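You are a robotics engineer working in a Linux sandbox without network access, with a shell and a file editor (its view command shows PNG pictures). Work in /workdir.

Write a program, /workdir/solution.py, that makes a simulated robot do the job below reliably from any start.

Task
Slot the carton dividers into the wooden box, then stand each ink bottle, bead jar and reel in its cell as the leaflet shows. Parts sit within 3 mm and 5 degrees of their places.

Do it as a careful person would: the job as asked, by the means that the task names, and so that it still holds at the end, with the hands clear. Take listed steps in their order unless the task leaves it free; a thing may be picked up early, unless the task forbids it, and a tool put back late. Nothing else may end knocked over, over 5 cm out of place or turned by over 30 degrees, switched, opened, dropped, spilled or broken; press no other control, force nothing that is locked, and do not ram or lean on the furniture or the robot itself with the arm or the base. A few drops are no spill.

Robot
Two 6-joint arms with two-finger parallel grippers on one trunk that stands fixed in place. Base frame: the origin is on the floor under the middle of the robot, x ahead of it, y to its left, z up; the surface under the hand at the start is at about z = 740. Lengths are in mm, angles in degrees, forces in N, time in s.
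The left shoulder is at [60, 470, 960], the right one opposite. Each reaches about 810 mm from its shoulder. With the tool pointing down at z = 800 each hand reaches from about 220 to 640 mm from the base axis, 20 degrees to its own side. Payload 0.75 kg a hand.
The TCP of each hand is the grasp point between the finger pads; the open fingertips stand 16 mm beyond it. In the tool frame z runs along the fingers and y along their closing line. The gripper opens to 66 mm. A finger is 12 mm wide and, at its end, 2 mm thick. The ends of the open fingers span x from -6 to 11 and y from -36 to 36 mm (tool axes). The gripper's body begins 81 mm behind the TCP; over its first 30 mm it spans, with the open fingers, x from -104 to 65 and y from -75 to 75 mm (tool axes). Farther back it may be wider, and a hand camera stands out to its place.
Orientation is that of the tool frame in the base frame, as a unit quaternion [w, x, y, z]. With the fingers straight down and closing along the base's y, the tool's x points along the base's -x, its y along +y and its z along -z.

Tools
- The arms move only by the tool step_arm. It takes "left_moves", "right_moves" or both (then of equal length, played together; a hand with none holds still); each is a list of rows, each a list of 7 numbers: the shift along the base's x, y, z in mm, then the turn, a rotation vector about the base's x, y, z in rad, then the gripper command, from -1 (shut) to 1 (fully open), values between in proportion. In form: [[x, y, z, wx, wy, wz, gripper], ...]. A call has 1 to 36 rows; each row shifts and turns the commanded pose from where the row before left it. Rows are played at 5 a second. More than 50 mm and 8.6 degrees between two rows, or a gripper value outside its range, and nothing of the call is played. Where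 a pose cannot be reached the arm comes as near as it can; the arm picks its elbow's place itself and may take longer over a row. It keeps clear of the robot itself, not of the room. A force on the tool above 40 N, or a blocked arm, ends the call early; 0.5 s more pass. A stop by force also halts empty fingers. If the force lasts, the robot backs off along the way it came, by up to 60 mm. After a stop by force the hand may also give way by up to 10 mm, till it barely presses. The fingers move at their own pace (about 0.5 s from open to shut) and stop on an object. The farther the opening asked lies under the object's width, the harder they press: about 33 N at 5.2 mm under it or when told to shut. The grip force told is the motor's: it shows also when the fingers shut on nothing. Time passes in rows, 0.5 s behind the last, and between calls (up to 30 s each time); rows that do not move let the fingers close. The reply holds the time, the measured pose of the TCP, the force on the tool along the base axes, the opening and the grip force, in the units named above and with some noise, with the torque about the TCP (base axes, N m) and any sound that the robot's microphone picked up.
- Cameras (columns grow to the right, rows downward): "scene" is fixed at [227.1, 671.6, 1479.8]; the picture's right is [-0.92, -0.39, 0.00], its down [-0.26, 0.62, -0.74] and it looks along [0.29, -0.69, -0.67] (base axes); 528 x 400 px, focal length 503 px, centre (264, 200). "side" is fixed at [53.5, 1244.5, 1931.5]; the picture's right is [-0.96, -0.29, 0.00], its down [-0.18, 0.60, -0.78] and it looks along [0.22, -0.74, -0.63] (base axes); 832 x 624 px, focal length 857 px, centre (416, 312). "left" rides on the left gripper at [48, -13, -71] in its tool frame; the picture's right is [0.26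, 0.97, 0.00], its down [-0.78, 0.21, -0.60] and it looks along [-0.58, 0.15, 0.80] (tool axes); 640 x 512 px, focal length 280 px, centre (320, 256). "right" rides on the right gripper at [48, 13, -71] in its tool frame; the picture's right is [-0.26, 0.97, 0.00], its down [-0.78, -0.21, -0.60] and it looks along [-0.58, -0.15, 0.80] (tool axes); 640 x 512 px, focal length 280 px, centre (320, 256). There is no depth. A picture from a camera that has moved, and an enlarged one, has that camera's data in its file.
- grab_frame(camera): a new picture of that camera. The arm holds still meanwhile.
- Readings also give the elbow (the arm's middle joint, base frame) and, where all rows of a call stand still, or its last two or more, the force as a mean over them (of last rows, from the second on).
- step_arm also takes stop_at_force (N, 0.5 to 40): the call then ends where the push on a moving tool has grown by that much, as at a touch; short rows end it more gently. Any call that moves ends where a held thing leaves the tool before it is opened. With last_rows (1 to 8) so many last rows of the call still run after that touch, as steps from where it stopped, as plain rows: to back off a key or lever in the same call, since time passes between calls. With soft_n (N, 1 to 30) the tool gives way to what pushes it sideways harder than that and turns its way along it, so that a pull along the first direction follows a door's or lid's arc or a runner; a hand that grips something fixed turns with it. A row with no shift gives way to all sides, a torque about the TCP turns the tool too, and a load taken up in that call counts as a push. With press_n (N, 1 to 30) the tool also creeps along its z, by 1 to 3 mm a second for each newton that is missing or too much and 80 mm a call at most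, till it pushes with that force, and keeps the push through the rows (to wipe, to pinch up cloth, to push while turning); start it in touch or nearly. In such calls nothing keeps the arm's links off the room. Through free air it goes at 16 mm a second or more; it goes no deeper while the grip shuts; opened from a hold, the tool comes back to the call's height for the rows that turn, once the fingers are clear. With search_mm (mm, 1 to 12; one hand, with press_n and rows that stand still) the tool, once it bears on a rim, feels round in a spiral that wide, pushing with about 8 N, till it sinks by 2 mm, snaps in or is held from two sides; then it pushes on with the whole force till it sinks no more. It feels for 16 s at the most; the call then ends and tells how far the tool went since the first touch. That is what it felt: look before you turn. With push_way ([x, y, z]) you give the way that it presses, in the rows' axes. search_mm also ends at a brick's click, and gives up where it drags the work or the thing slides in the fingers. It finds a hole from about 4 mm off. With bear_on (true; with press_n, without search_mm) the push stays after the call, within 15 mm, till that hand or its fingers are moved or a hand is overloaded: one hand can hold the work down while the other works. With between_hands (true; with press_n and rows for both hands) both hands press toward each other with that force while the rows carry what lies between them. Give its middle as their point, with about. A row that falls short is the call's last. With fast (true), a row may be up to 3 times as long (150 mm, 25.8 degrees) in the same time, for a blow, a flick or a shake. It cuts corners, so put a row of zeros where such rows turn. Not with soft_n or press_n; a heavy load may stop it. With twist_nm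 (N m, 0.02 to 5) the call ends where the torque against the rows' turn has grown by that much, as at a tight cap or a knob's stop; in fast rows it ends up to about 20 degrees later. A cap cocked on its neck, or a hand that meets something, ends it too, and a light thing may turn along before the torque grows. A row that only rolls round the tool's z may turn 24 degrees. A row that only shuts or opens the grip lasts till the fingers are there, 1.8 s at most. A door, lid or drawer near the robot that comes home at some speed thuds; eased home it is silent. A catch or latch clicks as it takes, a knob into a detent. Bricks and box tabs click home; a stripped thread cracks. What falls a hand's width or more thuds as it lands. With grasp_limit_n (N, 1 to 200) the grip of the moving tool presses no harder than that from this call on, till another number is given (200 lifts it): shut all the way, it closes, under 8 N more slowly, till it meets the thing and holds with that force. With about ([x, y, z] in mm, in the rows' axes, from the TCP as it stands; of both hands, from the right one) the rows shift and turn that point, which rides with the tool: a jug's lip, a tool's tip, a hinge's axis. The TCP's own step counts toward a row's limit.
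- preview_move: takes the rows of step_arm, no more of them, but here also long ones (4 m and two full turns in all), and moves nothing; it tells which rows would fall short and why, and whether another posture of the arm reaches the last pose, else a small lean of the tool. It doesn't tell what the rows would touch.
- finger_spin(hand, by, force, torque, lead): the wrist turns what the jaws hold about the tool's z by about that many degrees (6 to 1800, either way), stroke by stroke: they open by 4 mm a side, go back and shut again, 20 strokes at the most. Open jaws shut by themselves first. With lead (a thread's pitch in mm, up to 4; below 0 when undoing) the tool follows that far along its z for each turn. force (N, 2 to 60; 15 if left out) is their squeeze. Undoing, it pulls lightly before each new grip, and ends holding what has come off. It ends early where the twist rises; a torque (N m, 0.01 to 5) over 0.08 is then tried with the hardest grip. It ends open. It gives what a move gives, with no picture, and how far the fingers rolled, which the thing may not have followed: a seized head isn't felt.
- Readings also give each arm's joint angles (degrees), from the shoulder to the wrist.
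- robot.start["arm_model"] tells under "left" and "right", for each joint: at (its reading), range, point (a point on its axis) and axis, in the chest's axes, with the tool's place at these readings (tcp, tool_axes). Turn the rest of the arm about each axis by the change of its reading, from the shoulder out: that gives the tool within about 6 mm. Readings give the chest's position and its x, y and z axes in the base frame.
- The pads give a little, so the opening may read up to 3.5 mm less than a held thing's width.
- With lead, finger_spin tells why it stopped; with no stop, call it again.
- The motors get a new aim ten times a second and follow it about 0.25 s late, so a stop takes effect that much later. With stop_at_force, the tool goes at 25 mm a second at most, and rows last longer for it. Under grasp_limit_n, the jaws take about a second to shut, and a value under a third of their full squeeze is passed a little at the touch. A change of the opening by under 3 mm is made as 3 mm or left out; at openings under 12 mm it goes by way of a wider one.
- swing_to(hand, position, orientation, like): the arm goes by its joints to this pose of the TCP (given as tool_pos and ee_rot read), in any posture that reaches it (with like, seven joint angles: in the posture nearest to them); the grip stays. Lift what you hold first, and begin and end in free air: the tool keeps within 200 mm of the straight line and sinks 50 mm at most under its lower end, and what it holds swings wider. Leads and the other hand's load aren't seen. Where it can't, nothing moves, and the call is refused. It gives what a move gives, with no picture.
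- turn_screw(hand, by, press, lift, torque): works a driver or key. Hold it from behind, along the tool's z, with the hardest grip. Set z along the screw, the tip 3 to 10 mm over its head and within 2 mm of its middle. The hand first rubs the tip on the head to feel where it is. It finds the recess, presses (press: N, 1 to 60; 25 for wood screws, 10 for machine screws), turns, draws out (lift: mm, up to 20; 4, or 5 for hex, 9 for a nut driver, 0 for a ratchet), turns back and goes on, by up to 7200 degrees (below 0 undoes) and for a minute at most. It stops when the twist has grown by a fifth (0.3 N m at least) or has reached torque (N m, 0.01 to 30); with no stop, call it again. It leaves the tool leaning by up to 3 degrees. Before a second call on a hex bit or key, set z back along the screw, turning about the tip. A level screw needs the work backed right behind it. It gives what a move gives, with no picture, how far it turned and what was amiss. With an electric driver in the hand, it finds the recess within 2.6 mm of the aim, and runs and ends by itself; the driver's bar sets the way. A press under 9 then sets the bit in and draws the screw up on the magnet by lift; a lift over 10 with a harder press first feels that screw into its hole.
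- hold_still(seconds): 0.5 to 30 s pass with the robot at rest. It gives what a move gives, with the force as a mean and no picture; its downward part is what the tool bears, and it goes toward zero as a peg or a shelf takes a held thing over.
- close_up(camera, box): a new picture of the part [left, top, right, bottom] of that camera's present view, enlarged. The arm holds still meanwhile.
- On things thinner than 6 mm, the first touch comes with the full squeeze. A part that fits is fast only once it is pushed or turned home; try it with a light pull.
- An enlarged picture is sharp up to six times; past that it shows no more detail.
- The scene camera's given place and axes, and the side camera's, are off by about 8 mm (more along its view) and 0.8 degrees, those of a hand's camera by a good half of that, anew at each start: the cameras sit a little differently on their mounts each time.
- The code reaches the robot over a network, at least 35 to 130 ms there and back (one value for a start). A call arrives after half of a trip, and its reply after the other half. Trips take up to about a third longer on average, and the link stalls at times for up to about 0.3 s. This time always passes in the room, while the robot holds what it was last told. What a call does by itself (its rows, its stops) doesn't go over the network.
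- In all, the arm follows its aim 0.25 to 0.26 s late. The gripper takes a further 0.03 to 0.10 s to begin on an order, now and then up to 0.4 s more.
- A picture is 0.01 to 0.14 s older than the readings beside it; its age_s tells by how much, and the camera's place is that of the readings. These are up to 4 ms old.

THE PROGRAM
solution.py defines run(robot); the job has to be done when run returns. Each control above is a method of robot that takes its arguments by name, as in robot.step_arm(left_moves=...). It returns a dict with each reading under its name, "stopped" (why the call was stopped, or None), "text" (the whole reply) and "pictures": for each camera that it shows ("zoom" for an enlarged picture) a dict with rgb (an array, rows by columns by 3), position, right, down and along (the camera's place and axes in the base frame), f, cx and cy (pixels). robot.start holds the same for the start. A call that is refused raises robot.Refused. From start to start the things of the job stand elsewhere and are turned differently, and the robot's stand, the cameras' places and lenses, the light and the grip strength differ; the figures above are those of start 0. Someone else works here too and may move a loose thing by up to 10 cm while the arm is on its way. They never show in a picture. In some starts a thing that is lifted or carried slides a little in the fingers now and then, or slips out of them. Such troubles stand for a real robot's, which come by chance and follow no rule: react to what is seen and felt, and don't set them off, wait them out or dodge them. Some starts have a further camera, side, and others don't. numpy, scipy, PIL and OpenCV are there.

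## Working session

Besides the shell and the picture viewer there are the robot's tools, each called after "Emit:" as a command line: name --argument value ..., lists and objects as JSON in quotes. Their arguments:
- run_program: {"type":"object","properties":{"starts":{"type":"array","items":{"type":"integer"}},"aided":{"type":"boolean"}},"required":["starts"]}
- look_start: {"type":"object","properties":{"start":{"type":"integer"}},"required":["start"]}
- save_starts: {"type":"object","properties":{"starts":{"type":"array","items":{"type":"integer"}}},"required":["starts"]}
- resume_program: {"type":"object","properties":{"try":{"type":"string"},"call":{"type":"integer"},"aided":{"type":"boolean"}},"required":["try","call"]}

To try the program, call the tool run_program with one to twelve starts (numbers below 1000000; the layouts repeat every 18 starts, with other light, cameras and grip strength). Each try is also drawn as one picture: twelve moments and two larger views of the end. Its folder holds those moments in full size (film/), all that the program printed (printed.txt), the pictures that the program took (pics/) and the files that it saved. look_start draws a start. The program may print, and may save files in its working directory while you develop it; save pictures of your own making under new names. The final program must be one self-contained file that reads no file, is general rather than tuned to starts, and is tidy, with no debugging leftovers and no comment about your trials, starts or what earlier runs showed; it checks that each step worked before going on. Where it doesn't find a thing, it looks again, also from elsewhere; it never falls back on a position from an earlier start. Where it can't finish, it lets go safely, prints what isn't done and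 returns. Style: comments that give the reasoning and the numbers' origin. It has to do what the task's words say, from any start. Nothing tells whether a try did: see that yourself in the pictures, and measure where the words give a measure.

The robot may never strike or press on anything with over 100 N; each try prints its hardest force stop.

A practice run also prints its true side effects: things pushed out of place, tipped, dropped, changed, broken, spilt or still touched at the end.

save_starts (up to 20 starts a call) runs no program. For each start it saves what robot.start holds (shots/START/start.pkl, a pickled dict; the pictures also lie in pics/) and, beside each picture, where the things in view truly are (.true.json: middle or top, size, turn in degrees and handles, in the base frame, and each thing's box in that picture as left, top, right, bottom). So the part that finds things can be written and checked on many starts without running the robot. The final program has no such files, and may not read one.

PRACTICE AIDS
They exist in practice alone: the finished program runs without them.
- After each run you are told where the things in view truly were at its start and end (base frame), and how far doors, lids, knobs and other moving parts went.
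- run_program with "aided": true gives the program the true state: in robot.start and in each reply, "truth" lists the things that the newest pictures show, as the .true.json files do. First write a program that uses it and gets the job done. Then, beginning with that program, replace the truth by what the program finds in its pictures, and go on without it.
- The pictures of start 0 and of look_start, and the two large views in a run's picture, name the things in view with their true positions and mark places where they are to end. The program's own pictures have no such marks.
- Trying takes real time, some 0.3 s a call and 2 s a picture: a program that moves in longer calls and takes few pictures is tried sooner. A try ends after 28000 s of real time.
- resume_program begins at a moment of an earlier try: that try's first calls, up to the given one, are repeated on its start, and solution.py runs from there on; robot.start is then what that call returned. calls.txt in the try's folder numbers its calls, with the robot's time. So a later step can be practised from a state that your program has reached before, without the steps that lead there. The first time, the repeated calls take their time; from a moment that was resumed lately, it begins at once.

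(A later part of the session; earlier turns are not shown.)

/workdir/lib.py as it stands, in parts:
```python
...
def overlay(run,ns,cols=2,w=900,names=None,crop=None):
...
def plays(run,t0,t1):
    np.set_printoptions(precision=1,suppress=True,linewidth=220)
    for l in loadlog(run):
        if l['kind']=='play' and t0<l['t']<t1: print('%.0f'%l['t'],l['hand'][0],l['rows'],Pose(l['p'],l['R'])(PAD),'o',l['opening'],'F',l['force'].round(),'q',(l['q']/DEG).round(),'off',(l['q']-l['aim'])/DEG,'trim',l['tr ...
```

```bash
cd /workdir; cat src/06_plan.py src/09_job.py
```

```text
# ---------------------------------------------------------------- planning

CRUISE = MAT_Z + FLOOR + 58 + 20    # nothing travels lower than 20 mm over a bottle in the box
GAPE = 7.0                          # room between each finger and the thing it is about to take
LET_GO = 3.5                        # and the thing that it has let go
PLATE = np.array([180.0, 833.0])    # x of the front and z of the top of the plate that the arms stand on
REGRASP, HAND_OVER = 6.0, 3.0       # what one more pick and place, or a change of hands, weighs against a poor posture

# Points all over the gripper's body and over one finger.
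BODY_POINTS = np.concatenate([list(itertools.product(*[np.linspace(a, b, int((b - a) / 22) + 2) for a, b in block.T]))
                              for block in BODY])
_back = np.array([0, 3, 6, 10, 14, 19, 25, 32, 40, 50, 62.0])      # from the fingertip
FINGER_POINTS = np.concatenate([
    np.c_[np.maximum(-2.04 - 0.364 * _back, -24) * (1 - t) + (7.74 + 0.197 * _back) * t, y, 15.4 - _back]
    for t in (0, 0.33, 0.67, 1) for y in (0.102 * _back, 2.04 + 0.446 * _back)])


def finger_points(opening):
    return np.concatenate([on_finger(FINGER_POINTS, side, opening) for side in (-1, 1)])


def beyond(value, easy, limit):
    """A cost that is 0 up to the easy value, 4 at the limit, and infinite past it."""
    t = np.clip((value - easy) / (limit - easy), 0, None)
    return np.where(t > 1, np.inf, 4 * t * t)


def posture_cost(arm, tool):
    """Keeps off the joints' ends, and off a stretched arm and a straight wrist, where the arm is erratic."""
    q, actual = (np.moveaxis(joints(tool), -1, 0) / DEG for joints in (arm.rough_joints, arm.actual_joints))
    shoulder = np.maximum(q[1], actual[1])      # it can be sent to 70 degrees and sags on; its end stop is at 72
    return (np.maximum(beyond(q[2] - STRAIGHT / DEG, 42, 16), 1.1 * beyond(shoulder, 55, 70.8)) + beyond(q[2], 140, 165)
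            + beyond(np.abs(q[3]), 80, 150) + 1.5 * beyond(q[4], 35, 8) + beyond(q[4], 105, 123)
            + beyond(np.abs(q[5]), 160, 172))


def plate_cost(arm, q):
    """Reckoned by the readings, which put the gripper's body up to 25 mm from where it is."""
    return beyond(norm((arm.chain.forward(q)(BODY_POINTS)[:, ::2] - PLATE).clip(0)).min(), 55, 28)


def room_cost(scene, arm, tool, opening, *but):
    """How tight it is around the hand."""
    fingers, body = tool(finger_points(opening)), tool(BODY_POINTS)
    x, y, z = scene.mat.local(body).T
    easel, rags = np.maximum(EASEL[0] + 0.4 * z - x, np.abs(y) - EASEL[1]), np.maximum(RAGS - np.abs(y), z - 55)
    return (beyond(scene.distance(fingers, *but).min(), 7, 1.5) + beyond(scene.over_ground(fingers).min(), 5, 1.5)
            + beyond(np.min([scene.distance(body, *but), scene.over_ground(body), easel, rags]), 22, 3)
            + plate_cost(arm, arm.rough_joints(tool)))


def arm_balls(arm, q):
    """Middles and radii of balls that cover the forearm, the hand and what it holds."""
    joints, tool = arm.chain.frames(q + arm.errors[:6])[0] + arm.errors[12:], arm.true_pose(q)
    hand = np.r_[BODY_POINTS, finger_points(arm.opening)[::5]]
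    if arm.held:
        hand = np.r_[hand, arm.hold(arm.held.skin)]
    return np.r_[np.linspace(joints[2], joints[3], 8), tool(hand)], np.r_[np.full(8, 45), np.full(len(hand), 3)]


def gap_between(balls, others):
    return (cdist(balls[0], others[0]) - balls[1][:, None] - others[1]).min()


class Grasp:
    """The tool's pose in a thing's frame, the thing's width there, and a cost for its drawbacks."""

    def __init__(self, tool, width, cost=0.0):
        self.tool, self.width, self.cost = tool, width, cost


def grasps_of(thing):
    def grasp(point, lean, flipped, width, cost):
        # The camera looks 37 degrees ahead of the fingers, so a flipped, leaning hand sees from above.
        R = tool_axes(0, lean * DEG, flipped)
        poor_view = ((min(lean, 50) - 10) / 40) ** 2 if flipped else (min(lean, 50) / 45) ** 2
        return Grasp(Pose(point - R @ PAD, R), width, cost + poor_view)
    if isinstance(thing, Divider):
        # Between the slots, and 5 mm under the top edge, so that the tips stay over the rack's blocks.
        # The very end, from the side, is the last resort for taking it over.
        return ([grasp([x, 0, CARD_HEIGHT - 5], lean, flipped, CARD, (x / 50) ** 2)
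                 for x in np.r_[thing.slots[0] - 19, thing.slots[:-1] + PITCH / 2, thing.slots[-1] + 19]
                 for lean in range(0, 46, 5) for flipped in (False, True)]
                + [grasp([8 - thing.half, 0, CARD_HEIGHT / 2], lean, False, CARD, 2 * REGRASP) for lean in (45, 55, 65)])
    top, body = 2 * thing.drums[-1][0], 2 * thing.radius
    return ([grasp(Z * (thing.height - (7.5 if thing.kind == "bottle" else 11)), lean, flipped, top, 0)
             for lean in range(0, 61, 4) for flipped in (False, True)]
            + [grasp(Z * (thing.height - 4), lean, False, top, 1) for lean in range(40, 65, 3)]
            + [grasp(Z * 26, lean, flipped, body, 1.5) for lean in [*range(36, 60, 4), *range(60, 141, 10)] for flipped in (False, True)]
            # Of one that has fallen into a cell, only an end may stick out.
            + [grasp(Z * height, lean, flipped, width, REGRASP) for flipped in (False, True)
               for height, width, leans in ((thing.height - 8, top, range(70, 131, 10)), (10, body, range(60, 181, 10))) for lean in leans])


class Place:
    """A pose for a thing, with the cost of each arm, spin of the thing and grasp for holding it there."""

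    def __init__(self, pose, cost=0.0, gape=GAPE, other_hand=None):
        self.pose, self.cost, self.gape, self.other_hand = pose, cost, gape, other_hand

    def tabulate(self, scene, arms, thing, grasps):
        self.scene, self.arms, self.thing, self.grasps = scene, arms, thing, grasps
        lies = abs(self.pose.R[2, 2]) < 0.5
        step = 180 if isinstance(thing, Divider) else 10 if lies else 6
        self.axes = np.array([self.pose.R @ rot_z(spin * DEG) for spin in range(0, 360, step)])
        # The hand comes straight down, so the fingers have to close along a line that is about level.
        roll = np.abs(np.arcsin(self.axes[:, 2, 1])) / DEG
        usable = (roll < 21) & (self.axes[:, 2, 0] < 0.9) | (np.arange(len(roll)) == 0)
        self.axes, roll = self.axes[usable], roll[usable]
        self.tools = Pose(self.pose.p + np.einsum("sij,gj->sgi", self.axes, [g.tool.p for g in grasps]),
                          self.axes[:, None] @ np.array([g.tool.R for g in grasps]))
        self.table = np.array([np.maximum(*[posture_cost(arm, self.tools.shifted(Z * z)) for z in (0, 60)]) for arm in arms])
        self.table[:, self.tools.R[..., 2, 2] > -0.4] = np.inf
        # Held far from its middle, a lying item may swivel in the fingers.
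        self.table += (roll[:, None] / 12) ** 2 + [9 * lies * (abs(g.tool(PAD)[2] - 26) > 6) for g in grasps]
        self.checked = ~np.isfinite(self.table)

    def tool(self, spin, grasp):
        return Pose(self.tools.p[spin, grasp], self.tools.R[spin, grasp])

    def check(self, arm, grasp):
        """Room is dear to work out, so it is only added where a plan leads. Tells whether it was all in."""
        costs, was_in = self.table[arm, :, grasp], True
        while not self.checked[arm, costs.argmin(), grasp]:
            spin, was_in = costs.argmin(), False
            with self.scene.supposing({self.scene.gripper: self.other_hand}):
                costs[spin] += room_cost(self.scene, self.arms[arm], self.tool(spin, grasp),
                                         self.grasps[grasp].width + 2 * self.gape, self.thing)
            self.checked[arm, spin, grasp] = True
        return was_in

    def best(self, arm, grasp):
        return Pose(self.pose.p, self.axes[self.table[arm, :, grasp].argmin()])


class Meeting(Place):
    """In the air between the shoulders. The hand that brings a divider there should keep to its own side."""

    def __init__(self, scene, arm, cost=0.0):
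        super().__init__(Pose([scene.mat.p[0] - 100, arm.errors[13], CRUISE + 45], rot_z(np.pi / 2)), cost)
        self.across = arm.sign * Y

    def tabulate(self, scene, arms, thing, grasps):
        super().tabulate(scene, arms, thing, grasps)
        over = (self.tools.p - self.pose.p) @ self.across + (self.across @ self.tools.R @ BODY_POINTS.T).max(-1)
        self.table += np.clip(over + 30, 0, None) / 12


class Hop:
    """One pick and place: the thing's pose at both ends, spun as the grasp needs it, and the whole plan's cost."""

    def __init__(self, arm, grasp, gape, start, end, last, cost):
        self.arm, self.grasp, self.gape = arm, grasp, gape
        self.start, self.end, self.last, self.cost = start, end, last, cost


def cost_of(hop):
    return hop.cost if hop else np.inf


def resting_places(scene, item, clear_of=None):
    """Free spots to put an item down between two grasps: on the mat, or on the bare table in front of it."""
    spots = scene.mat(list(itertools.product(range(-230, 71, 10), range(-320, 321, 10), [0])))
    spots[:, 2] = scene.ground(spots)
    room = scene.distance(spots + 4 * Z, item, most=70.0)
    room = np.minimum(room, np.minimum(np.abs(scene.off_mat(spots)) * 1.5, 70))
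    cost = beyond(room, 65, 32) / 2 + 0.7 * (scene.off_mat(spots) > 0) + np.abs(spots[:, 1]) / 1000
    if clear_of:
        cost[norm(spots - clear_of.centre) < 180] = np.inf      # as far as a leaning hand reaches back
    places, beds = [], []
    while np.isfinite(cost.min()) and len(places) < 16 + 12 * len(beds):
        best = cost.argmin()
        places.append(Place(Pose(spots[best]), cost[best]))
        side = np.sign(spots[best, 1])
        if not item.stands and room[best] > 50 and beds.count(side) < 3:        # it may be laid down again, turned
            beds.append(side)
            places += [Place(Pose(spots[best] + Z * item.radius - R @ item.middle, R), cost[best] + 1)
                       for R in map(tipped, range(0, 360, 30))]
        cost[norm(spots - spots[best]) < 65] = np.inf
    return places


def cheapest_hop(scene, arms, thing, places, direct=True):
    """The first hop on the cheapest way from the first place to the last, or None."""
    holder = next((arm for arm in arms if arm.held is thing), None)
    grasps = grasps_of(thing) + ([Grasp(holder.hold.inv(), holder.width)] if holder else [])
    for place in places:
        place.tabulate(scene, arms, thing, grasps)
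    if holder:
        places[0].table[:], places[0].checked[:] = np.inf, True
        places[0].table[arms.index(holder), 0, -1] = 0
    own, stay = np.tile([g.cost for g in grasps], len(arms)), np.array([p.cost + REGRASP for p in places])
    costs = np.array([p.table.min(1).ravel() for p in places])
    hops = (costs[:, None] + costs + own).min(2)
    while True:
        hops[0, -1] = hops[0, -1] if direct else np.inf
        to_go = np.r_[np.full(len(places) - 1, np.inf), 0]
        for _ in range(4):
            to_go[:-1] = (hops + stay + to_go)[:-1, 1:].min(1)
        if not np.isfinite(to_go[0]):
            return None
        way, here, changed = [], 0, set()
        while here < len(places) - 1:
            there = 1 + (hops[here] + stay + to_go)[1:].argmin()
            arm, grasp = divmod((costs[here] + costs[there] + own).argmin(), len(grasps))
            changed |= {i for i in (here, there) if not places[i].check(arm, grasp)}
            way.append((arm, grasp, there))
            here = there
        if not changed:
            arm, grasp, there = way[0]
            return Hop(arms[arm], grasps[grasp], places[0].gape, places[0].best(arm, grasp),
                       places[there].best(arm, grasp), len(way) == 1, to_go[0] - REGRASP)
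        for i in changed:
            costs[i] = places[i].table.min(1).ravel()
            hops[i] = hops[:, i] = (costs[i] + costs + own).min(1)


def here_and_home(scene, part):
    return (Place(part.pose, gape=LET_GO if scene.in_box(part.centre) else GAPE),
            Place(scene.box.pose @ part.home, gape=LET_GO))


def plan_item(scene, arms, item, direct=True, clear_of=None):
    """The next hop toward the item's cell: straight there if that is easy, else by way of resting places."""
    here, home = here_and_home(scene, item)
    if direct and scene.distance(home.pose([item.middle]), item)[0] < item.radius:      # another has fallen in there
        return None
    hop = cheapest_hop(scene, arms, item, [here, home]) if direct else None
    if cost_of(hop) > REGRASP:
        hop = cheapest_hop(scene, arms, item, [here, *resting_places(scene, item, clear_of), home], direct)
    return hop


def plan_making_room(scene, arms, item, direct, cost):
    """One of the fewest neighbours without which the item costs much less, and the hop that puts it aside; or None."""
    def helps(gone):
        with scene.supposing(dict.fromkeys(gone)):
            return cost_of(plan_item(scene, arms, item, direct)) + 2 * REGRASP < cost
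    near = sorted((other for other in scene.items if other is not item and other.pose),
                  key=lambda other: -norm(other.centre - item.centre))[-8:]
    aside = {other: plan_item(scene, arms, other, False, item) for other in near}
    gone = [other for other in near if aside[other]]
    if not helps(gone):
        return None
    for other in sorted(gone, key=lambda other: scene.error(other) > IN_CELL):      # rather leave placed and far ones
        if helps(set(gone) - {other}):
            gone.remove(other)
    return gone[-1], aside[gone[-1]]


def plan_taking_over(scene, taker, divider, pose, other_hand):
    """To slot it in or, if this arm can't, to hand it back for a better grip."""
    here, home = Place(pose, other_hand=other_hand), here_and_home(scene, divider)[1]
    return (cheapest_hop(scene, [taker], divider, [here, home])
            or cheapest_hop(scene, [taker], divider, [here, Meeting(scene, taker, 4 * REGRASP)]))


def plan_divider(scene, arms, divider):
    """Straight to its grooves or, where one arm can't well reach both them and the divider, to the other hand."""
    here, home = here_and_home(scene, divider)
    best = cheapest_hop(scene, arms, divider, [here, home])
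    for giver in arms:
        if cost_of(best) > HAND_OVER and giver.partner.held is not divider:
            hop = cheapest_hop(scene, [giver], divider, [here, Meeting(scene, giver)])
            if hop:
                # Only slotting it in needs a good posture: the way to the meeting counts for little.
                onward = plan_taking_over(scene, giver.partner, divider, hop.end, hop.end @ hop.grasp.tool)
                hop.last, hop.cost = False, HAND_OVER + hop.cost / 4 + cost_of(onward)
                best = hop if hop.cost < cost_of(best) else best
    return best


def viewpoints(scene, arm, target, distance, tilt=20, turn=0):
    """Tool poses that show the target in the free upper part of the picture, and the grid too; best first."""
    found, toward = [], target - arm.chain.shoulder
    for swing, lean in itertools.product(range(-90, 91, 15), range(-20, 45, 8)):
        R = tool_axes(np.arctan2(toward[1], toward[0]) + (turn + swing) * DEG * arm.sign, lean * DEG)
        sight = R @ arm.mount.R @ unit(np.array([0, -0.45, 1]))
        tool = Pose(target - sight * distance - R @ arm.mount.p, R)
        grid = (tool @ arm.mount).local(scene.mat(GRID_AT[::5]))
        x, y = (grid[:, :2] / grid[:, 2:].clip(1)).T
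        seen = (grid[:, 2] < 450) & (np.abs(y) < 0.9) & (np.abs(x) < np.where(y < -0.3, 1.1, 0.35))
        cost = (posture_cost(arm, tool) + ((np.arccos(-sight[2]) / DEG - tilt) / 20) ** 2 + (swing / 40) ** 2
                + beyond(seen.sum(), 35, 4) + beyond(tool(BODY_POINTS)[:, 2].min(), CRUISE + 20, CRUISE))
        if np.isfinite(cost) and tool.p[2] > CRUISE + 16 and plate_cost(arm, arm.rough_joints(tool)) < 1:
            found.append((cost, tool))
    return [tool for _, tool in sorted(found, key=lambda f: f[0])]


# ---------------------------------------------------------------- the job

class Job(Placer):

    # Where a hand looks on its side: x and y from the mat's middle, and how it is turned.
    TOUR = ((-80, 260, 0), (70, 300, -20), (-190, 300, 0), (-200, 150, -60), (-200, 30, -10), (0, 90, -10))

    def __init__(self, robot, scene):
        super().__init__(robot, scene)
        self.unfound, self.tours = [], 0
        self.mishaps = (Failed, robot.Refused, np.linalg.LinAlgError)       # the last: a picture with too little to fit
        # Far rows first and the middle before the sides: a leaning hand then passes over empty cells.
        self.order = sorted(scene.items, key=lambda item: (-item.home.p[0], abs(item.home.p[1])))

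    def know_hand(self, arm):
        """Measure where the camera sits on the hand, and what the opening reads with nothing in the fingers."""
        x, y, _ = self.TOUR[0]
        self.travel(arm, viewpoints(self.scene, arm, self.scene.mat([x, -arm.sign * y, 20]), 300)[0])
        arm.set_grip(0, 0, 0)
        arm.empty = arm.opening
        say("empty", arm.empty, arm.squeeze)  #DEV
        for opening in (24, 34, 16):
            pictures = []
            for step in (opening, OPEN):
                arm.set_grip(step)
                pictures.append(arm.picture())
            if arm.measure_mount(pictures):
                return
        print(f"The {arm.hand} fingers can't be made out; going by the camera's nominal place.")

    def find_in(self, views, enough):
        views = [view for view in views if view and view.located]
        if views:
            Finder(self.scene, views).all_lost(enough)
        say("found; lost:", [t.name for t in self.scene.lost()], np.array([getattr(t, "score", 0) for t in self.scene.items]))  #DEV

    def search(self):
        """Look for all that is missing: where it last was, then everywhere, from other angles each time.

        Chance likenesses score up to 0.62, so a poor match only counts once there is no better one anywhere.
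        """
        scene = self.scene
        for thing in scene.lost():
            if thing.last_pose and not thing.pose:
                spot = np.r_[thing.last_pose(thing.middle)[:2], MAT_Z + 20]
                arms = self.arms if scene.in_box(spot) else self.nearest(spot)[:1]
                self.find_in([self.look_at(arm, spot, 270, 10, turn) for arm in arms for turn in (20, -45)], 0.68)
        views = []
        for enough in (0.62, 0.52):
            if scene.lost():
                shift, swing = ((0, 0), (50, -35), (-30, 30))[self.tours % 3]
                for arm in self.arms:
                    views += [self.look_at(arm, scene.mat([x + shift, -arm.sign * (y - shift), 20]), 290, 10, turn + swing)
                              for x, y, turn in self.TOUR]
                    self.park(arm)
                self.tours += 1
                self.find_in(views, enough)
        self.unfound = scene.lost()
        scene.racks = scene.racks or [Rack(divider.pose) for divider in scene.dividers if divider.pose]

    def recover(self):
        """After a failed step: note what has left a hand, and get both hands up and clear."""
        for arm in self.arms:
            if arm.held and not self.has_it(arm):
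                arm.held.lose()
                arm.held = None
        for arm in self.arms:
            if self.lowest(arm, arm.pose) < CRUISE - 10:
                self.rise(arm)

    def plan(self, part, direct, held):
        """The part to move next, and how. That is a neighbour if it stands in the way."""
        scene, mover = self.scene, held or part
        if isinstance(mover, Divider):
            return mover, plan_divider(scene, self.arms, mover)
        if mover is not part:
            return mover, plan_item(scene, self.arms, mover, False, part)
        hop = plan_item(scene, self.arms, part, direct)
        if cost_of(hop) > 5 * REGRASP and not held:
            return plan_making_room(scene, self.arms, part, direct, cost_of(hop)) or (part, hop)
        return part, hop

    def carry_out(self, part, hop):
        say(part.name, hopstr(hop))  #DEV
        if hop.arm.held is not part:
            self.take(part, hop)
        if isinstance(part, Divider):
            (self.slot_in if hop.last else self.hand_over)(part, hop)
        else:
            (self.stand_in_cell if hop.last else self.set_down)(part, hop)

    def bring(self, part, direct=True):
        """Hop by hop to its place or, if not direct, to a resting place. Tells whether it is in its place.

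        After a mishap, look and plan anew.
        """
        scene, failures = self.scene, 0
        for _ in range(20):
            try:
                self.recover()
                if set(scene.lost()) - set(self.unfound):
                    self.search()
                held = next((arm.held for arm in self.arms if arm.held), None)
                if not part.pose or not scene.box.pose or failures > 5 or (not held and scene.error(part) < GOOD):
                    break
                mover, hop = self.plan(part, direct, held)
                if not hop:
                    print(f"No way to move the {mover.name} just now.")
                    break
                self.carry_out(mover, hop)
                if not direct and mover is part and not hop.arm.held:
                    break
            except self.mishaps as failure:
                print(f"While bringing the {part.name}: {failure}.")
                failures += 1
        self.empty_hands()
        return scene.error(part) < ALLOWED

    def empty_hands(self):
        """Put down whatever is still held: an item on a free spot, a divider back in a rack."""
        for attempt, arm in itertools.product(range(4), self.arms):
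            try:
                self.recover()
                thing = arm.held
                if thing:
                    places = resting_places(self.scene, thing) if isinstance(thing, Item) else [
                        Place(rack.pose) for rack in self.scene.racks if self.scene.distance(rack.pose([15 * Z]), thing)[0] > 3]
                    hops = [cheapest_hop(self.scene, [arm], thing, [Place(thing.pose), place]) for place in places]
                    if any(hops) and attempt < 2:
                        self.set_down(thing, min(hops, key=cost_of))
                    else:
                        self.lay_down(arm)
            except self.mishaps as failure:
                print(f"While emptying the {arm.hand} hand: {failure}.")

    def fetch_from_behind(self):
        """An item behind the box is reached low over it. Where earlier ones would bar that, it comes forward now."""
        scene = self.scene
        for n, item in enumerate(self.order):
            if n and item.pose and scene.box.pose and norm(item.centre - scene.box.centre) < 300:
                with scene.supposing({earlier: scene.box.pose @ earlier.home for earlier in self.order[:n]}):
                    in_turn = cost_of(plan_item(scene, self.arms, item))
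                if in_turn > REGRASP:
                    with scene.supposing({earlier: None for earlier in self.order[:n]}):
                        free, fetched = (cost_of(plan_item(scene, self.arms, item, direct)) for direct in (True, False))
                    say("behind?", item.name, in_turn, free, fetched)  #DEV
                    if free + 1.5 < in_turn and fetched < in_turn + REGRASP / 2:
                        self.bring(item, direct=False)

    def check_box(self):
        """Measure all that is in the box afresh, from above."""
        scene, views = self.scene, []
        for arm in self.arms:
            view = self.look_at(arm, scene.box.pose([0, -30 * arm.sign, 40]), 210, 12)
            if view and view.located:
                views.append(self.zoom(arm, scene.box))
            self.park(arm)
        if views:
            self.confirm(scene.box, views, 1.2)
            for part in scene.parts:
                if scene.error(part) < IN_CELL:
                    if isinstance(part, Divider):
                        self.measure_seat(part, views)
                    elif self.refit(part, views) is False:
                        part.lose()
        say("errors", np.array([scene.error(part) for part in scene.parts]), scene.mat.local(scene.box.pose.p), rotvec(scene.mat.R.T @ scene.box.pose.R) / DEG)  #DEV

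    def undone(self):
        return [part for part in self.scene.dividers + self.order if self.scene.error(part) >= GOOD]

    def work(self):
        for arm in self.arms:
            self.know_hand(arm)
        for divider in self.scene.dividers:     # the short ones lock the long ones in, so none can be made up for later
            if not any(self.bring(divider) for _ in range(3)):
                raise Failed(f"a {divider.name} can't be slotted in")
        self.fetch_from_behind()
        for _ in range(4):
            for part in self.undone():
                self.bring(part)
            self.unfound = []
            try:
                if self.scene.box.pose:
                    self.check_box()
            except self.mishaps as failure:
                print(f"While checking the box: {failure}.")
            if not self.undone():
                return


def run(robot):
    robot = Spy(robot)  #DEV
    job = Job(robot, Scene(find_mat(View(robot.start["pictures"]["scene"]))))
    try:
        job.work()
    except job.mishaps as failure:
        print(f"Stopping: {failure}.")
        job.empty_hands()
    except Abort:  #DEV
        print("ABORTED")  #DEV
    finally:  #DEV
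        dump()  #DEV
    wrong = [part.name for part in job.undone() if job.scene.error(part) > ALLOWED]
    print("\n" * 3000)  #DEV
    print("Not in place: " + ", ".join(wrong) + "." if wrong else "All parts are in place.")
```

```bash
cd /workdir; ./py - <<'E'
from lib import *
overlay('runs/019_start122',[213,214,215,216],2,900,names=['grey'])
plays('runs/019_start122',750,780)
E
```

```text
752 r 7 [479.9  58.8 834.3] o 38.4 F [ 0. -0. -3.] q [  56.   52.   57.  -20.   38. -142.] off [-0.3  2.4  0.8  0.6  0.1 -0.2] trim [-0.1 -0.2  0.5]
758 l 9 [369.  359.9 971.5] o 66.0 F [ 6. -2.  1.] q [-19.  -4. 110.  -2.  72.  -0.] off [ 0.3  1.2  0.4 -0.3 -0.3  1.3] trim [0.1 0.1 0.4]
766 r 35 [ 734.6 -310.1  848. ] o 65.6 F [1. 2. 3.] q [ 20.  57.  47. -32.  44.  39.] off [ 0.   0.8 -0.4  0.7  0.9 -0.9] trim [-0.   0.1  0.2]
768 r 4 [ 733.8 -307.8  834.1] o 45.6 F [1. 0. 3.] q [ 20.  57.  49. -33.  41.  40.] off [-0.1  0.9 -0.4  0.1  0.7 -0.1] trim [-0.1  0.2 -0.4]
771 r 10 [ 732.9 -308.3  757.1] o 45.6 F [-10.  -4.   3.] q [ 20.  65.  48. -37.  36.  46.] off [ 0.1  1.1 -0.1  0.7  1.3 -0.8] trim [-0.1  0.3 -0.4]
774 r 10 [ 732.7 -307.3  841.4] o 45.6 F [-1. -1. -3.] q [ 20.  56.  48. -32.  43.  39.] off [-0.1  2.6  0.6  0.2  0.2  0.2] trim [-0.1  0.4 -0.7]
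777 r 11 [ 672.3 -369.8  919.2] o 65.6 F [10.  1. -1.] q [  4.  44.  53.  20.  65. -44.] off [ 0.2  2.   0.4 -0.3  0.   0.4] trim [-0.1  0.6 -0.4]
779 r 1 [ 667.5 -363.7  918.9] o 65.6 F [12.  0. -0.] q [  5.  41.  57.  18.  61. -39.] off [-0.3  2.2  0.   0.2  0.5 -0.6] trim [-0.1  0.4 -0.1]
```

```bash
cd /workdir; cat src/07_hands.py
```

```text
# ---------------------------------------------------------------- looking, moving, taking and letting go

ALONG_PADS = np.array([1, 0, 1, 0, 1, 0])       # the shifts and the turn by which a held thing can slide


class Hands:
    """Both arms in the scene."""

    def __init__(self, robot, scene):
        self.robot, self.scene = robot, scene
        self.arms = left, right = [Arm(robot, "left"), Arm(robot, "right")]
        left.partner, right.partner = right, left

    def nearest(self, point):
        return sorted(self.arms, key=lambda arm: norm(point - arm.errors[12:] - arm.chain.shoulder))

    # -- looking

    def look(self, arm):
        """A picture from the hand, located by the mat's grid or, failing that, by the box."""
        view, practice = arm.picture(), len(arm.samples)
        expected = view.pose  #DEV
        self.carry_along()
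        # How far the arm's model may be off shrinks as it learns from more postures.
        mm, rad = (16, 0.05) if practice == 0 else (5, 0.02) if practice < 4 else (3, 0.01)
        info = locate_view(view, self.scene.mat, self.cover(view), mm, rad)
        if info is not None:
            arm.light = view.light
        elif practice >= 4 and self.scene.box.pose:
            info = self.locate_by_box(view)
        if info is not None:
            view.pose = arm.learn(view.pose, info)
        by = "-" if info is None else "grid" if view.light is arm.light else "box"  #DEV
        view.light, view.located = arm.light, info is not None
        arm.view = view
        self.hide_other_hand(arm, view)
        self.carry_along()
        noteview(self, arm, view, by=by, moved=view.pose.minus(expected))  #DEV
        return view

    def zoom(self, arm, thing):
        """An enlarged picture. The arm creeps a little as it stands, so the grid is used again where it shows."""
        view = arm.close_up(thing.pose(thing.hull))
        self.hide_other_hand(arm, view)
        expected, info = view.pose, GridFit(view, self.scene.mat, self.cover(view)).refine()
        view.pose = expected if info is None else arm.blend(expected, view.pose, info)
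        noteview(self, arm, view, zoom=True)  #DEV
        return view

    def cover(self, view):
        mask = view.hidden.copy()
        for thing in self.scene.things():
            view.paint(mask, thing.pose(thing.hull))
        return mask

    def hide_other_hand(self, arm, view):
        other = arm.partner
        for points in [corners(*block) for block in BODY] + [on_finger(FINGER_HULL, s, other.opening) for s in (-1, 1)]:
            view.paint(view.hidden, other.pose(points))

    def carry_along(self):
        for arm in self.arms:
            if arm.held:
                arm.held.pose = arm.pose @ arm.hold

    def locate_by_box(self, view):
        box = self.scene.box
        fit = fit_edges(lambda x, v: outline_at(box, v.pose @ v.pose.nudged(x).inv() @ box.pose, v),
                        [1.0] * 3 + [0.004] * 3, [view], (4, 2, 2), self.scene.in_sight(box))
        if fit.hits < 30 or fit.share < 0.6:
            return None
        view.pose = view.pose.nudged(fit.x)
        return fit.info

    def look_at(self, arm, target, distance, tilt=20, turn=0, beside=False):
        """Go where the target shows well, and look. Beside the other arm, that one must stay where it is."""
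        for tool in viewpoints(self.scene, arm, target, distance, tilt, turn)[:25]:
            if not beside or self.arms_gap(arm, self.route(arm, tool)) > 25:
                self.travel(arm, tool, None if arm.held else OPEN)
                return self.look(arm)
        return None

    # -- moving

    def lowest(self, arm, pose):
        """How far down the hand reaches, with what it holds, even if that has swivelled a little."""
        points = [BODY_POINTS, finger_points(OPEN)]
        if arm.held:
            points += [arm.hold_after(arm.slid + [0, 0, 0, 0, a * DEG, 0])(arm.held.hull) for a in (-12, 12)]
        return pose(np.concatenate(points))[:, 2].min()

    def raised(self, arm, pose, height=CRUISE):
        return pose.shifted(Z * max(0, height - self.lowest(arm, pose)))

    def route(self, arm, goal):
        """Joint readings for the way straight up, across by the joints, and down to the goal or to cruise height."""
        for height in CRUISE + np.array([0, 20, 45, 80]):
            up = []
            if self.lowest(arm, arm.pose) < height - 5:
                up = arm.straight(arm.pose, arm.q, self.raised(arm, arm.pose, height), 18)
                up += up[-1:]       # the arm trails its aim by a row, and would cut the corner
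            over = self.raised(arm, goal, height)
            across = arm.between(up[-1] if up else arm.q, arm.joints(over), 40, 7.5 * DEG)
            if all(self.lowest(arm, arm.true_pose(q)) > CRUISE - 6 and plate_cost(arm, q) < np.inf for q in across):
                break
        return up + across + (arm.straight(over, across[-1], self.raised(arm, goal), 18) if height > CRUISE else [])

    def arms_gap(self, arm, path):
        others = arm_balls(arm.partner, arm.partner.q)
        return min(gap_between(arm_balls(arm, q), others) for q in path)

    def travel(self, arm, goal, opening=None):
        """To the goal, or to cruise height over it. The fingers go to the opening once they are clear."""
        path = self.route(arm, goal)
        if self.arms_gap(arm, path + [arm.joints(goal)]) < 25:
            self.park(arm.partner)
        self.check(arm, arm.follow(path, opening=opening))

    def park(self, arm):
        """Draw the hand back toward its own shoulder, which is always away from the other arm."""
        out = unit((arm.pose.p - arm.chain.shoulder) * [1, 1, 0])
        heading = np.clip(np.arctan2(out[1], out[0]), -20 * DEG, 20 * DEG)
        rest = Pose(arm.chain.shoulder + rot_z(heading) @ [330, 0, 20], tool_axes(heading, 0))
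        self.check(arm, arm.follow(self.route(arm, rest)))

    def check(self, arm, stopped):
        self.carry_along()
        if arm.held and not self.has_it(arm):
            raise Failed(f"the {arm.held.name} slipped out of the {arm.hand} hand")
        if stopped:
            raise Failed(f"the {arm.hand} arm was stopped: {stopped}")

    def has_it(self, arm):
        """A divider keeps the fingers 1.1 mm apart."""
        return arm.opening > arm.empty + 0.5

    def move(self, arm, goal, mm=12.0):
        self.check(arm, arm.line(goal, mm))

    def settle(self, arm, goal, within, point, tries):
        """Correct until that point of the tool is within six limits. After so many tries, a little more will do."""
        for n in range(2 * tries):
            if np.all(np.abs(arm.miss(goal, point)) < within + limits(1, 3, 1) * (n >= tries)):
                return
            self.check(arm, arm.nudge(goal, within, point))
            note("settle", arm, miss=arm.miss(goal, point), n=n, tries=tries)  #DEV
        arm.aim_known = False
        raise Failed(f"the {arm.hand} hand does not get to its place")

    def rise(self, arm):
        """Straight up to cruise height; slowly while the fingers, or what they hold, are still among things."""
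        low = arm.pose.shifted(10 * Z)
        path = arm.straight(arm.pose, arm.q, low, 3.5)
        self.check(arm, arm.follow(path + arm.straight(low, path[-1], self.raised(arm, low), 14)))

    # -- measuring

    def refit(self, thing, views, mm=2.5):
        """Correct a resting thing's pose, good to about mm, from near pictures. Gives None if they don't show its place."""
        def fitted(mm, shift=0):
            return fit_at_rest(self.scene, thing, thing.pose.shifted(shift), views, mm, (max(3, 1.5 * mm * scale), 4, 2, 2), rise)
        scale = max(view.f / norm(thing.centre - view.pose.p) for view in views)
        rise = 0.02 if thing is self.scene.box else 0.3 if views[0].located else 1.0
        pose, fit = fitted(mm)
        first = fit.weakest  #DEV
        if fit.share < 0.85 or fit.weakest < 0.3:       # it may have moved farther, and lie on the wrong edges
            others = [fitted(2.5 * mm)] + [fitted(mm, 2.5 * mm * way) for way in ring(4)]
            pose, fit = max([(pose, fit)] + [other for other in others if other[1].hits > 1.15 * fit.hits],
                            key=lambda found: found[1].hits)
        say("  refit", thing.name, views[0].located, pose(thing.middle) - thing.centre, fit.share, fit.shown, first, fit.weakest)  #DEV
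        if fit.share < 0.45 or fit.hits < 10:
            return None if fit.shown < 20 else False
        if thing is self.scene.box:
            self.scene.move_box(pose)
        thing.pose = pose
        return True

    def confirm(self, thing, views, mm=2.5):
        if self.refit(thing, views, mm) is False:
            thing.lose()
            raise Failed(f"the {thing.name} is not where it was")

    def confirm_neighbours(self, thing, view):
        """One of them that has been moved might now stand where the hand is about to go."""
        for item in self.scene.items:
            if item is not thing and item.pose and norm(item.centre - thing.centre) < 170 and view.located:
                fit = fit_at_rest(self.scene, item, item.pose, [view], 2.5, (6, 3, 2))[1]
                if fit.shown > 30 and fit.share < 0.3:
                    item.lose()
                    raise Failed(f"the {item.name} is not where it was")

    def measure_hold(self, arm, views):
        """Correct the held thing's pose in the tool. It may have slid along the pads or swivelled between them."""
        thing, tool = arm.held, arm.pose

        def fitted(start, spread):
            fit = fit_edges(lambda x, view: outline_at(thing, tool @ arm.hold_after(start + x), view), spread, views,
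                            (8, 4, 2, 2), self.scene.in_sight(thing))
            colour = rim_score(thing, tool @ arm.hold_after(start + fit.x), views, 1.5)[0]
            return fit.hits / (fit.shown + 4) + colour / 4, start + fit.x, fit.weakest
        best = fitted(arm.slid * ALONG_PADS, thing.PLAY)
        first = best[0]  #DEV
        if best[0] < 0.8 or best[2] < 0.35:
            slides = np.array(list(itertools.product(np.arange(-12, 13, 1.5), [0], np.arange(-9, 16, 1.5))))
            guesses = []
            for swivel in np.arange(-60 * DEG, 60 * DEG, 2 / thing.size):
                score = rim_score(thing, tool @ arm.hold_after(np.r_[0, 0, 0, Y * swivel]), views, 2.5, slides @ tool.R.T)
                guesses.append((score.max(), np.r_[slides[score.argmax()], Y * swivel]))
            others = [fitted(guess, 2 * thing.PLAY) for _, guess in sorted(guesses, key=lambda g: -g[0])[:4]]
            # Seen edge on, many poses look alike: the farther one is from the last, the better it has to fit.
            stayed = arm.hold_after(best[1])(thing.hull)
            best = max([best] + others, key=lambda found: found[0] + min(found[2], 0.6) / 3 - np.interp(
                norm(arm.hold_after(found[1])(thing.hull) - stayed).max(), [0, 1, 14], [0, 0.06, 0.25]))
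        say("  hold", thing.name, first, best[0], best[2], best[1][:3], best[1][3:] / DEG, "opening", arm.opening)  #DEV
        if best[0] > 0.55:
            arm.slid = best[1]
            self.carry_along()
        return best[0] > 0.55

    def watch(self, arm, target, normal=None):
        """Bring the other hand where it sees from the side what this one holds, if need be along a normal."""
        watcher, points = arm.partner, arm.held.pose(arm.held.skin)
        points, toward, turn = np.r_[points, points + target - arm.held.centre], target - watcher.chain.shoulder, 0
        if normal is not None:
            normal = normal * np.sign(normal @ toward)
            turn = 0.8 * wrap(np.arctan2(normal[1], normal[0]) - np.arctan2(toward[1], toward[0])) / DEG * watcher.sign

        def serves(view):
            sight = (target - view.pose.p) * [1, 1, 0]
            return (view.located and 130 < norm(sight) < 330 and view.shows(view.px(points)).mean() > 0.7
                    and (normal is None or unit(sight) @ normal > 0.85))
        for distance, tilt in ((270, 52), (320, 52), (250, 42), (380, 45)):
            if watcher.view and serves(watcher.view):
                return
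            self.look_at(watcher, (target + arm.held.centre) / 2, distance, tilt, turn, beside=True)
        if not watcher.view:
            raise Failed(f"there is no room to watch the {arm.held.name}")

    def inspect(self, arm):
        """Measure the box and the held thing from both hands at one moment."""
        views = [self.zoom(arm.partner, arm.held), self.look(arm)]
        self.confirm(self.scene.box, views, 1.2)
        seen = self.measure_hold(arm, views)
        if seen and arm.held.pose.p[2] > CRUISE - 15 and lid_is_at_foot(self.scene, arm.held, views[0]):
            arm.gripped = arm.gripped @ arm.held.pose.inv() @ end_for_end(arm.held)
            self.carry_along()
        return seen

    # -- taking and letting go

    def grip(self, arm, thing, grasp):
        """Centre the open fingers on the thing and shut them."""
        self.settle(arm, thing.pose @ grasp.tool, limits(0.8, 1.8, 1.2), PAD, 5)
        say("  at grasp", arm.miss(thing.pose @ grasp.tool, PAD) * [1, 1, 1, 57.3, 57.3, 57.3])  #DEV
        hold, opening = arm.pose.inv() @ thing.pose, arm.grip
        arm.set_grip(grasp.width + 4, grasp.width + 1, 0)
        say("  shut", grasp.width, arm.opening, arm.squeeze)  #DEV
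        # The pads give, so the opening reads up to 3.5 mm under a thing's width.
        if not (self.has_it(arm) and grasp.width - 5 < arm.opening < grasp.width + 2.5):
            arm.set_grip(opening)
            thing.lose()
            raise Failed(f"the {arm.hand} hand missed the {thing.name}")
        pinched = hold(hold.local(PAD) * ([1, 0, 1] if isinstance(thing, Divider) else Z))
        arm.held, arm.width = thing, grasp.width
        arm.gripped, arm.slid = hold.shifted(-Y * pinched[1]), np.zeros(6)      # the fingers push it to their middle

    def take(self, thing, hop):
        arm, grasp = hop.arm, hop.grasp
        thing.pose, mm = hop.start, 0.7 if isinstance(thing, Divider) else 2.5
        self.travel(arm, thing.pose @ grasp.tool, OPEN)
        view = self.look(arm)
        self.confirm(thing, [view], mm)
        self.confirm_neighbours(thing, view)
        if abs(thing.pose.R[2, 2]) < 0.5 and lid_is_at_foot(self.scene, thing, view):
            thing.pose = end_for_end(thing)
            raise Failed(f"the {thing.name} lies the other way round")
        over = self.raised(arm, thing.pose @ grasp.tool, CRUISE - 12)
        self.check(arm, arm.line(over, opening=grasp.width + 2 * hop.gape))
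        self.settle(arm, over, limits(hop.gape / 4, 4, 1.5), PAD, 4)
        self.move(arm, (thing.pose @ grasp.tool).shifted(2 * Z), 9)
        self.confirm(thing, [self.look(arm)], mm)
        self.grip(arm, thing, grasp)
        self.rise(arm)

    def let_go(self, arm):
        self.carry_along()
        arm.held = None
        arm.set_grip(arm.opening, arm.opening + 3, arm.width + 2 * LET_GO)
```

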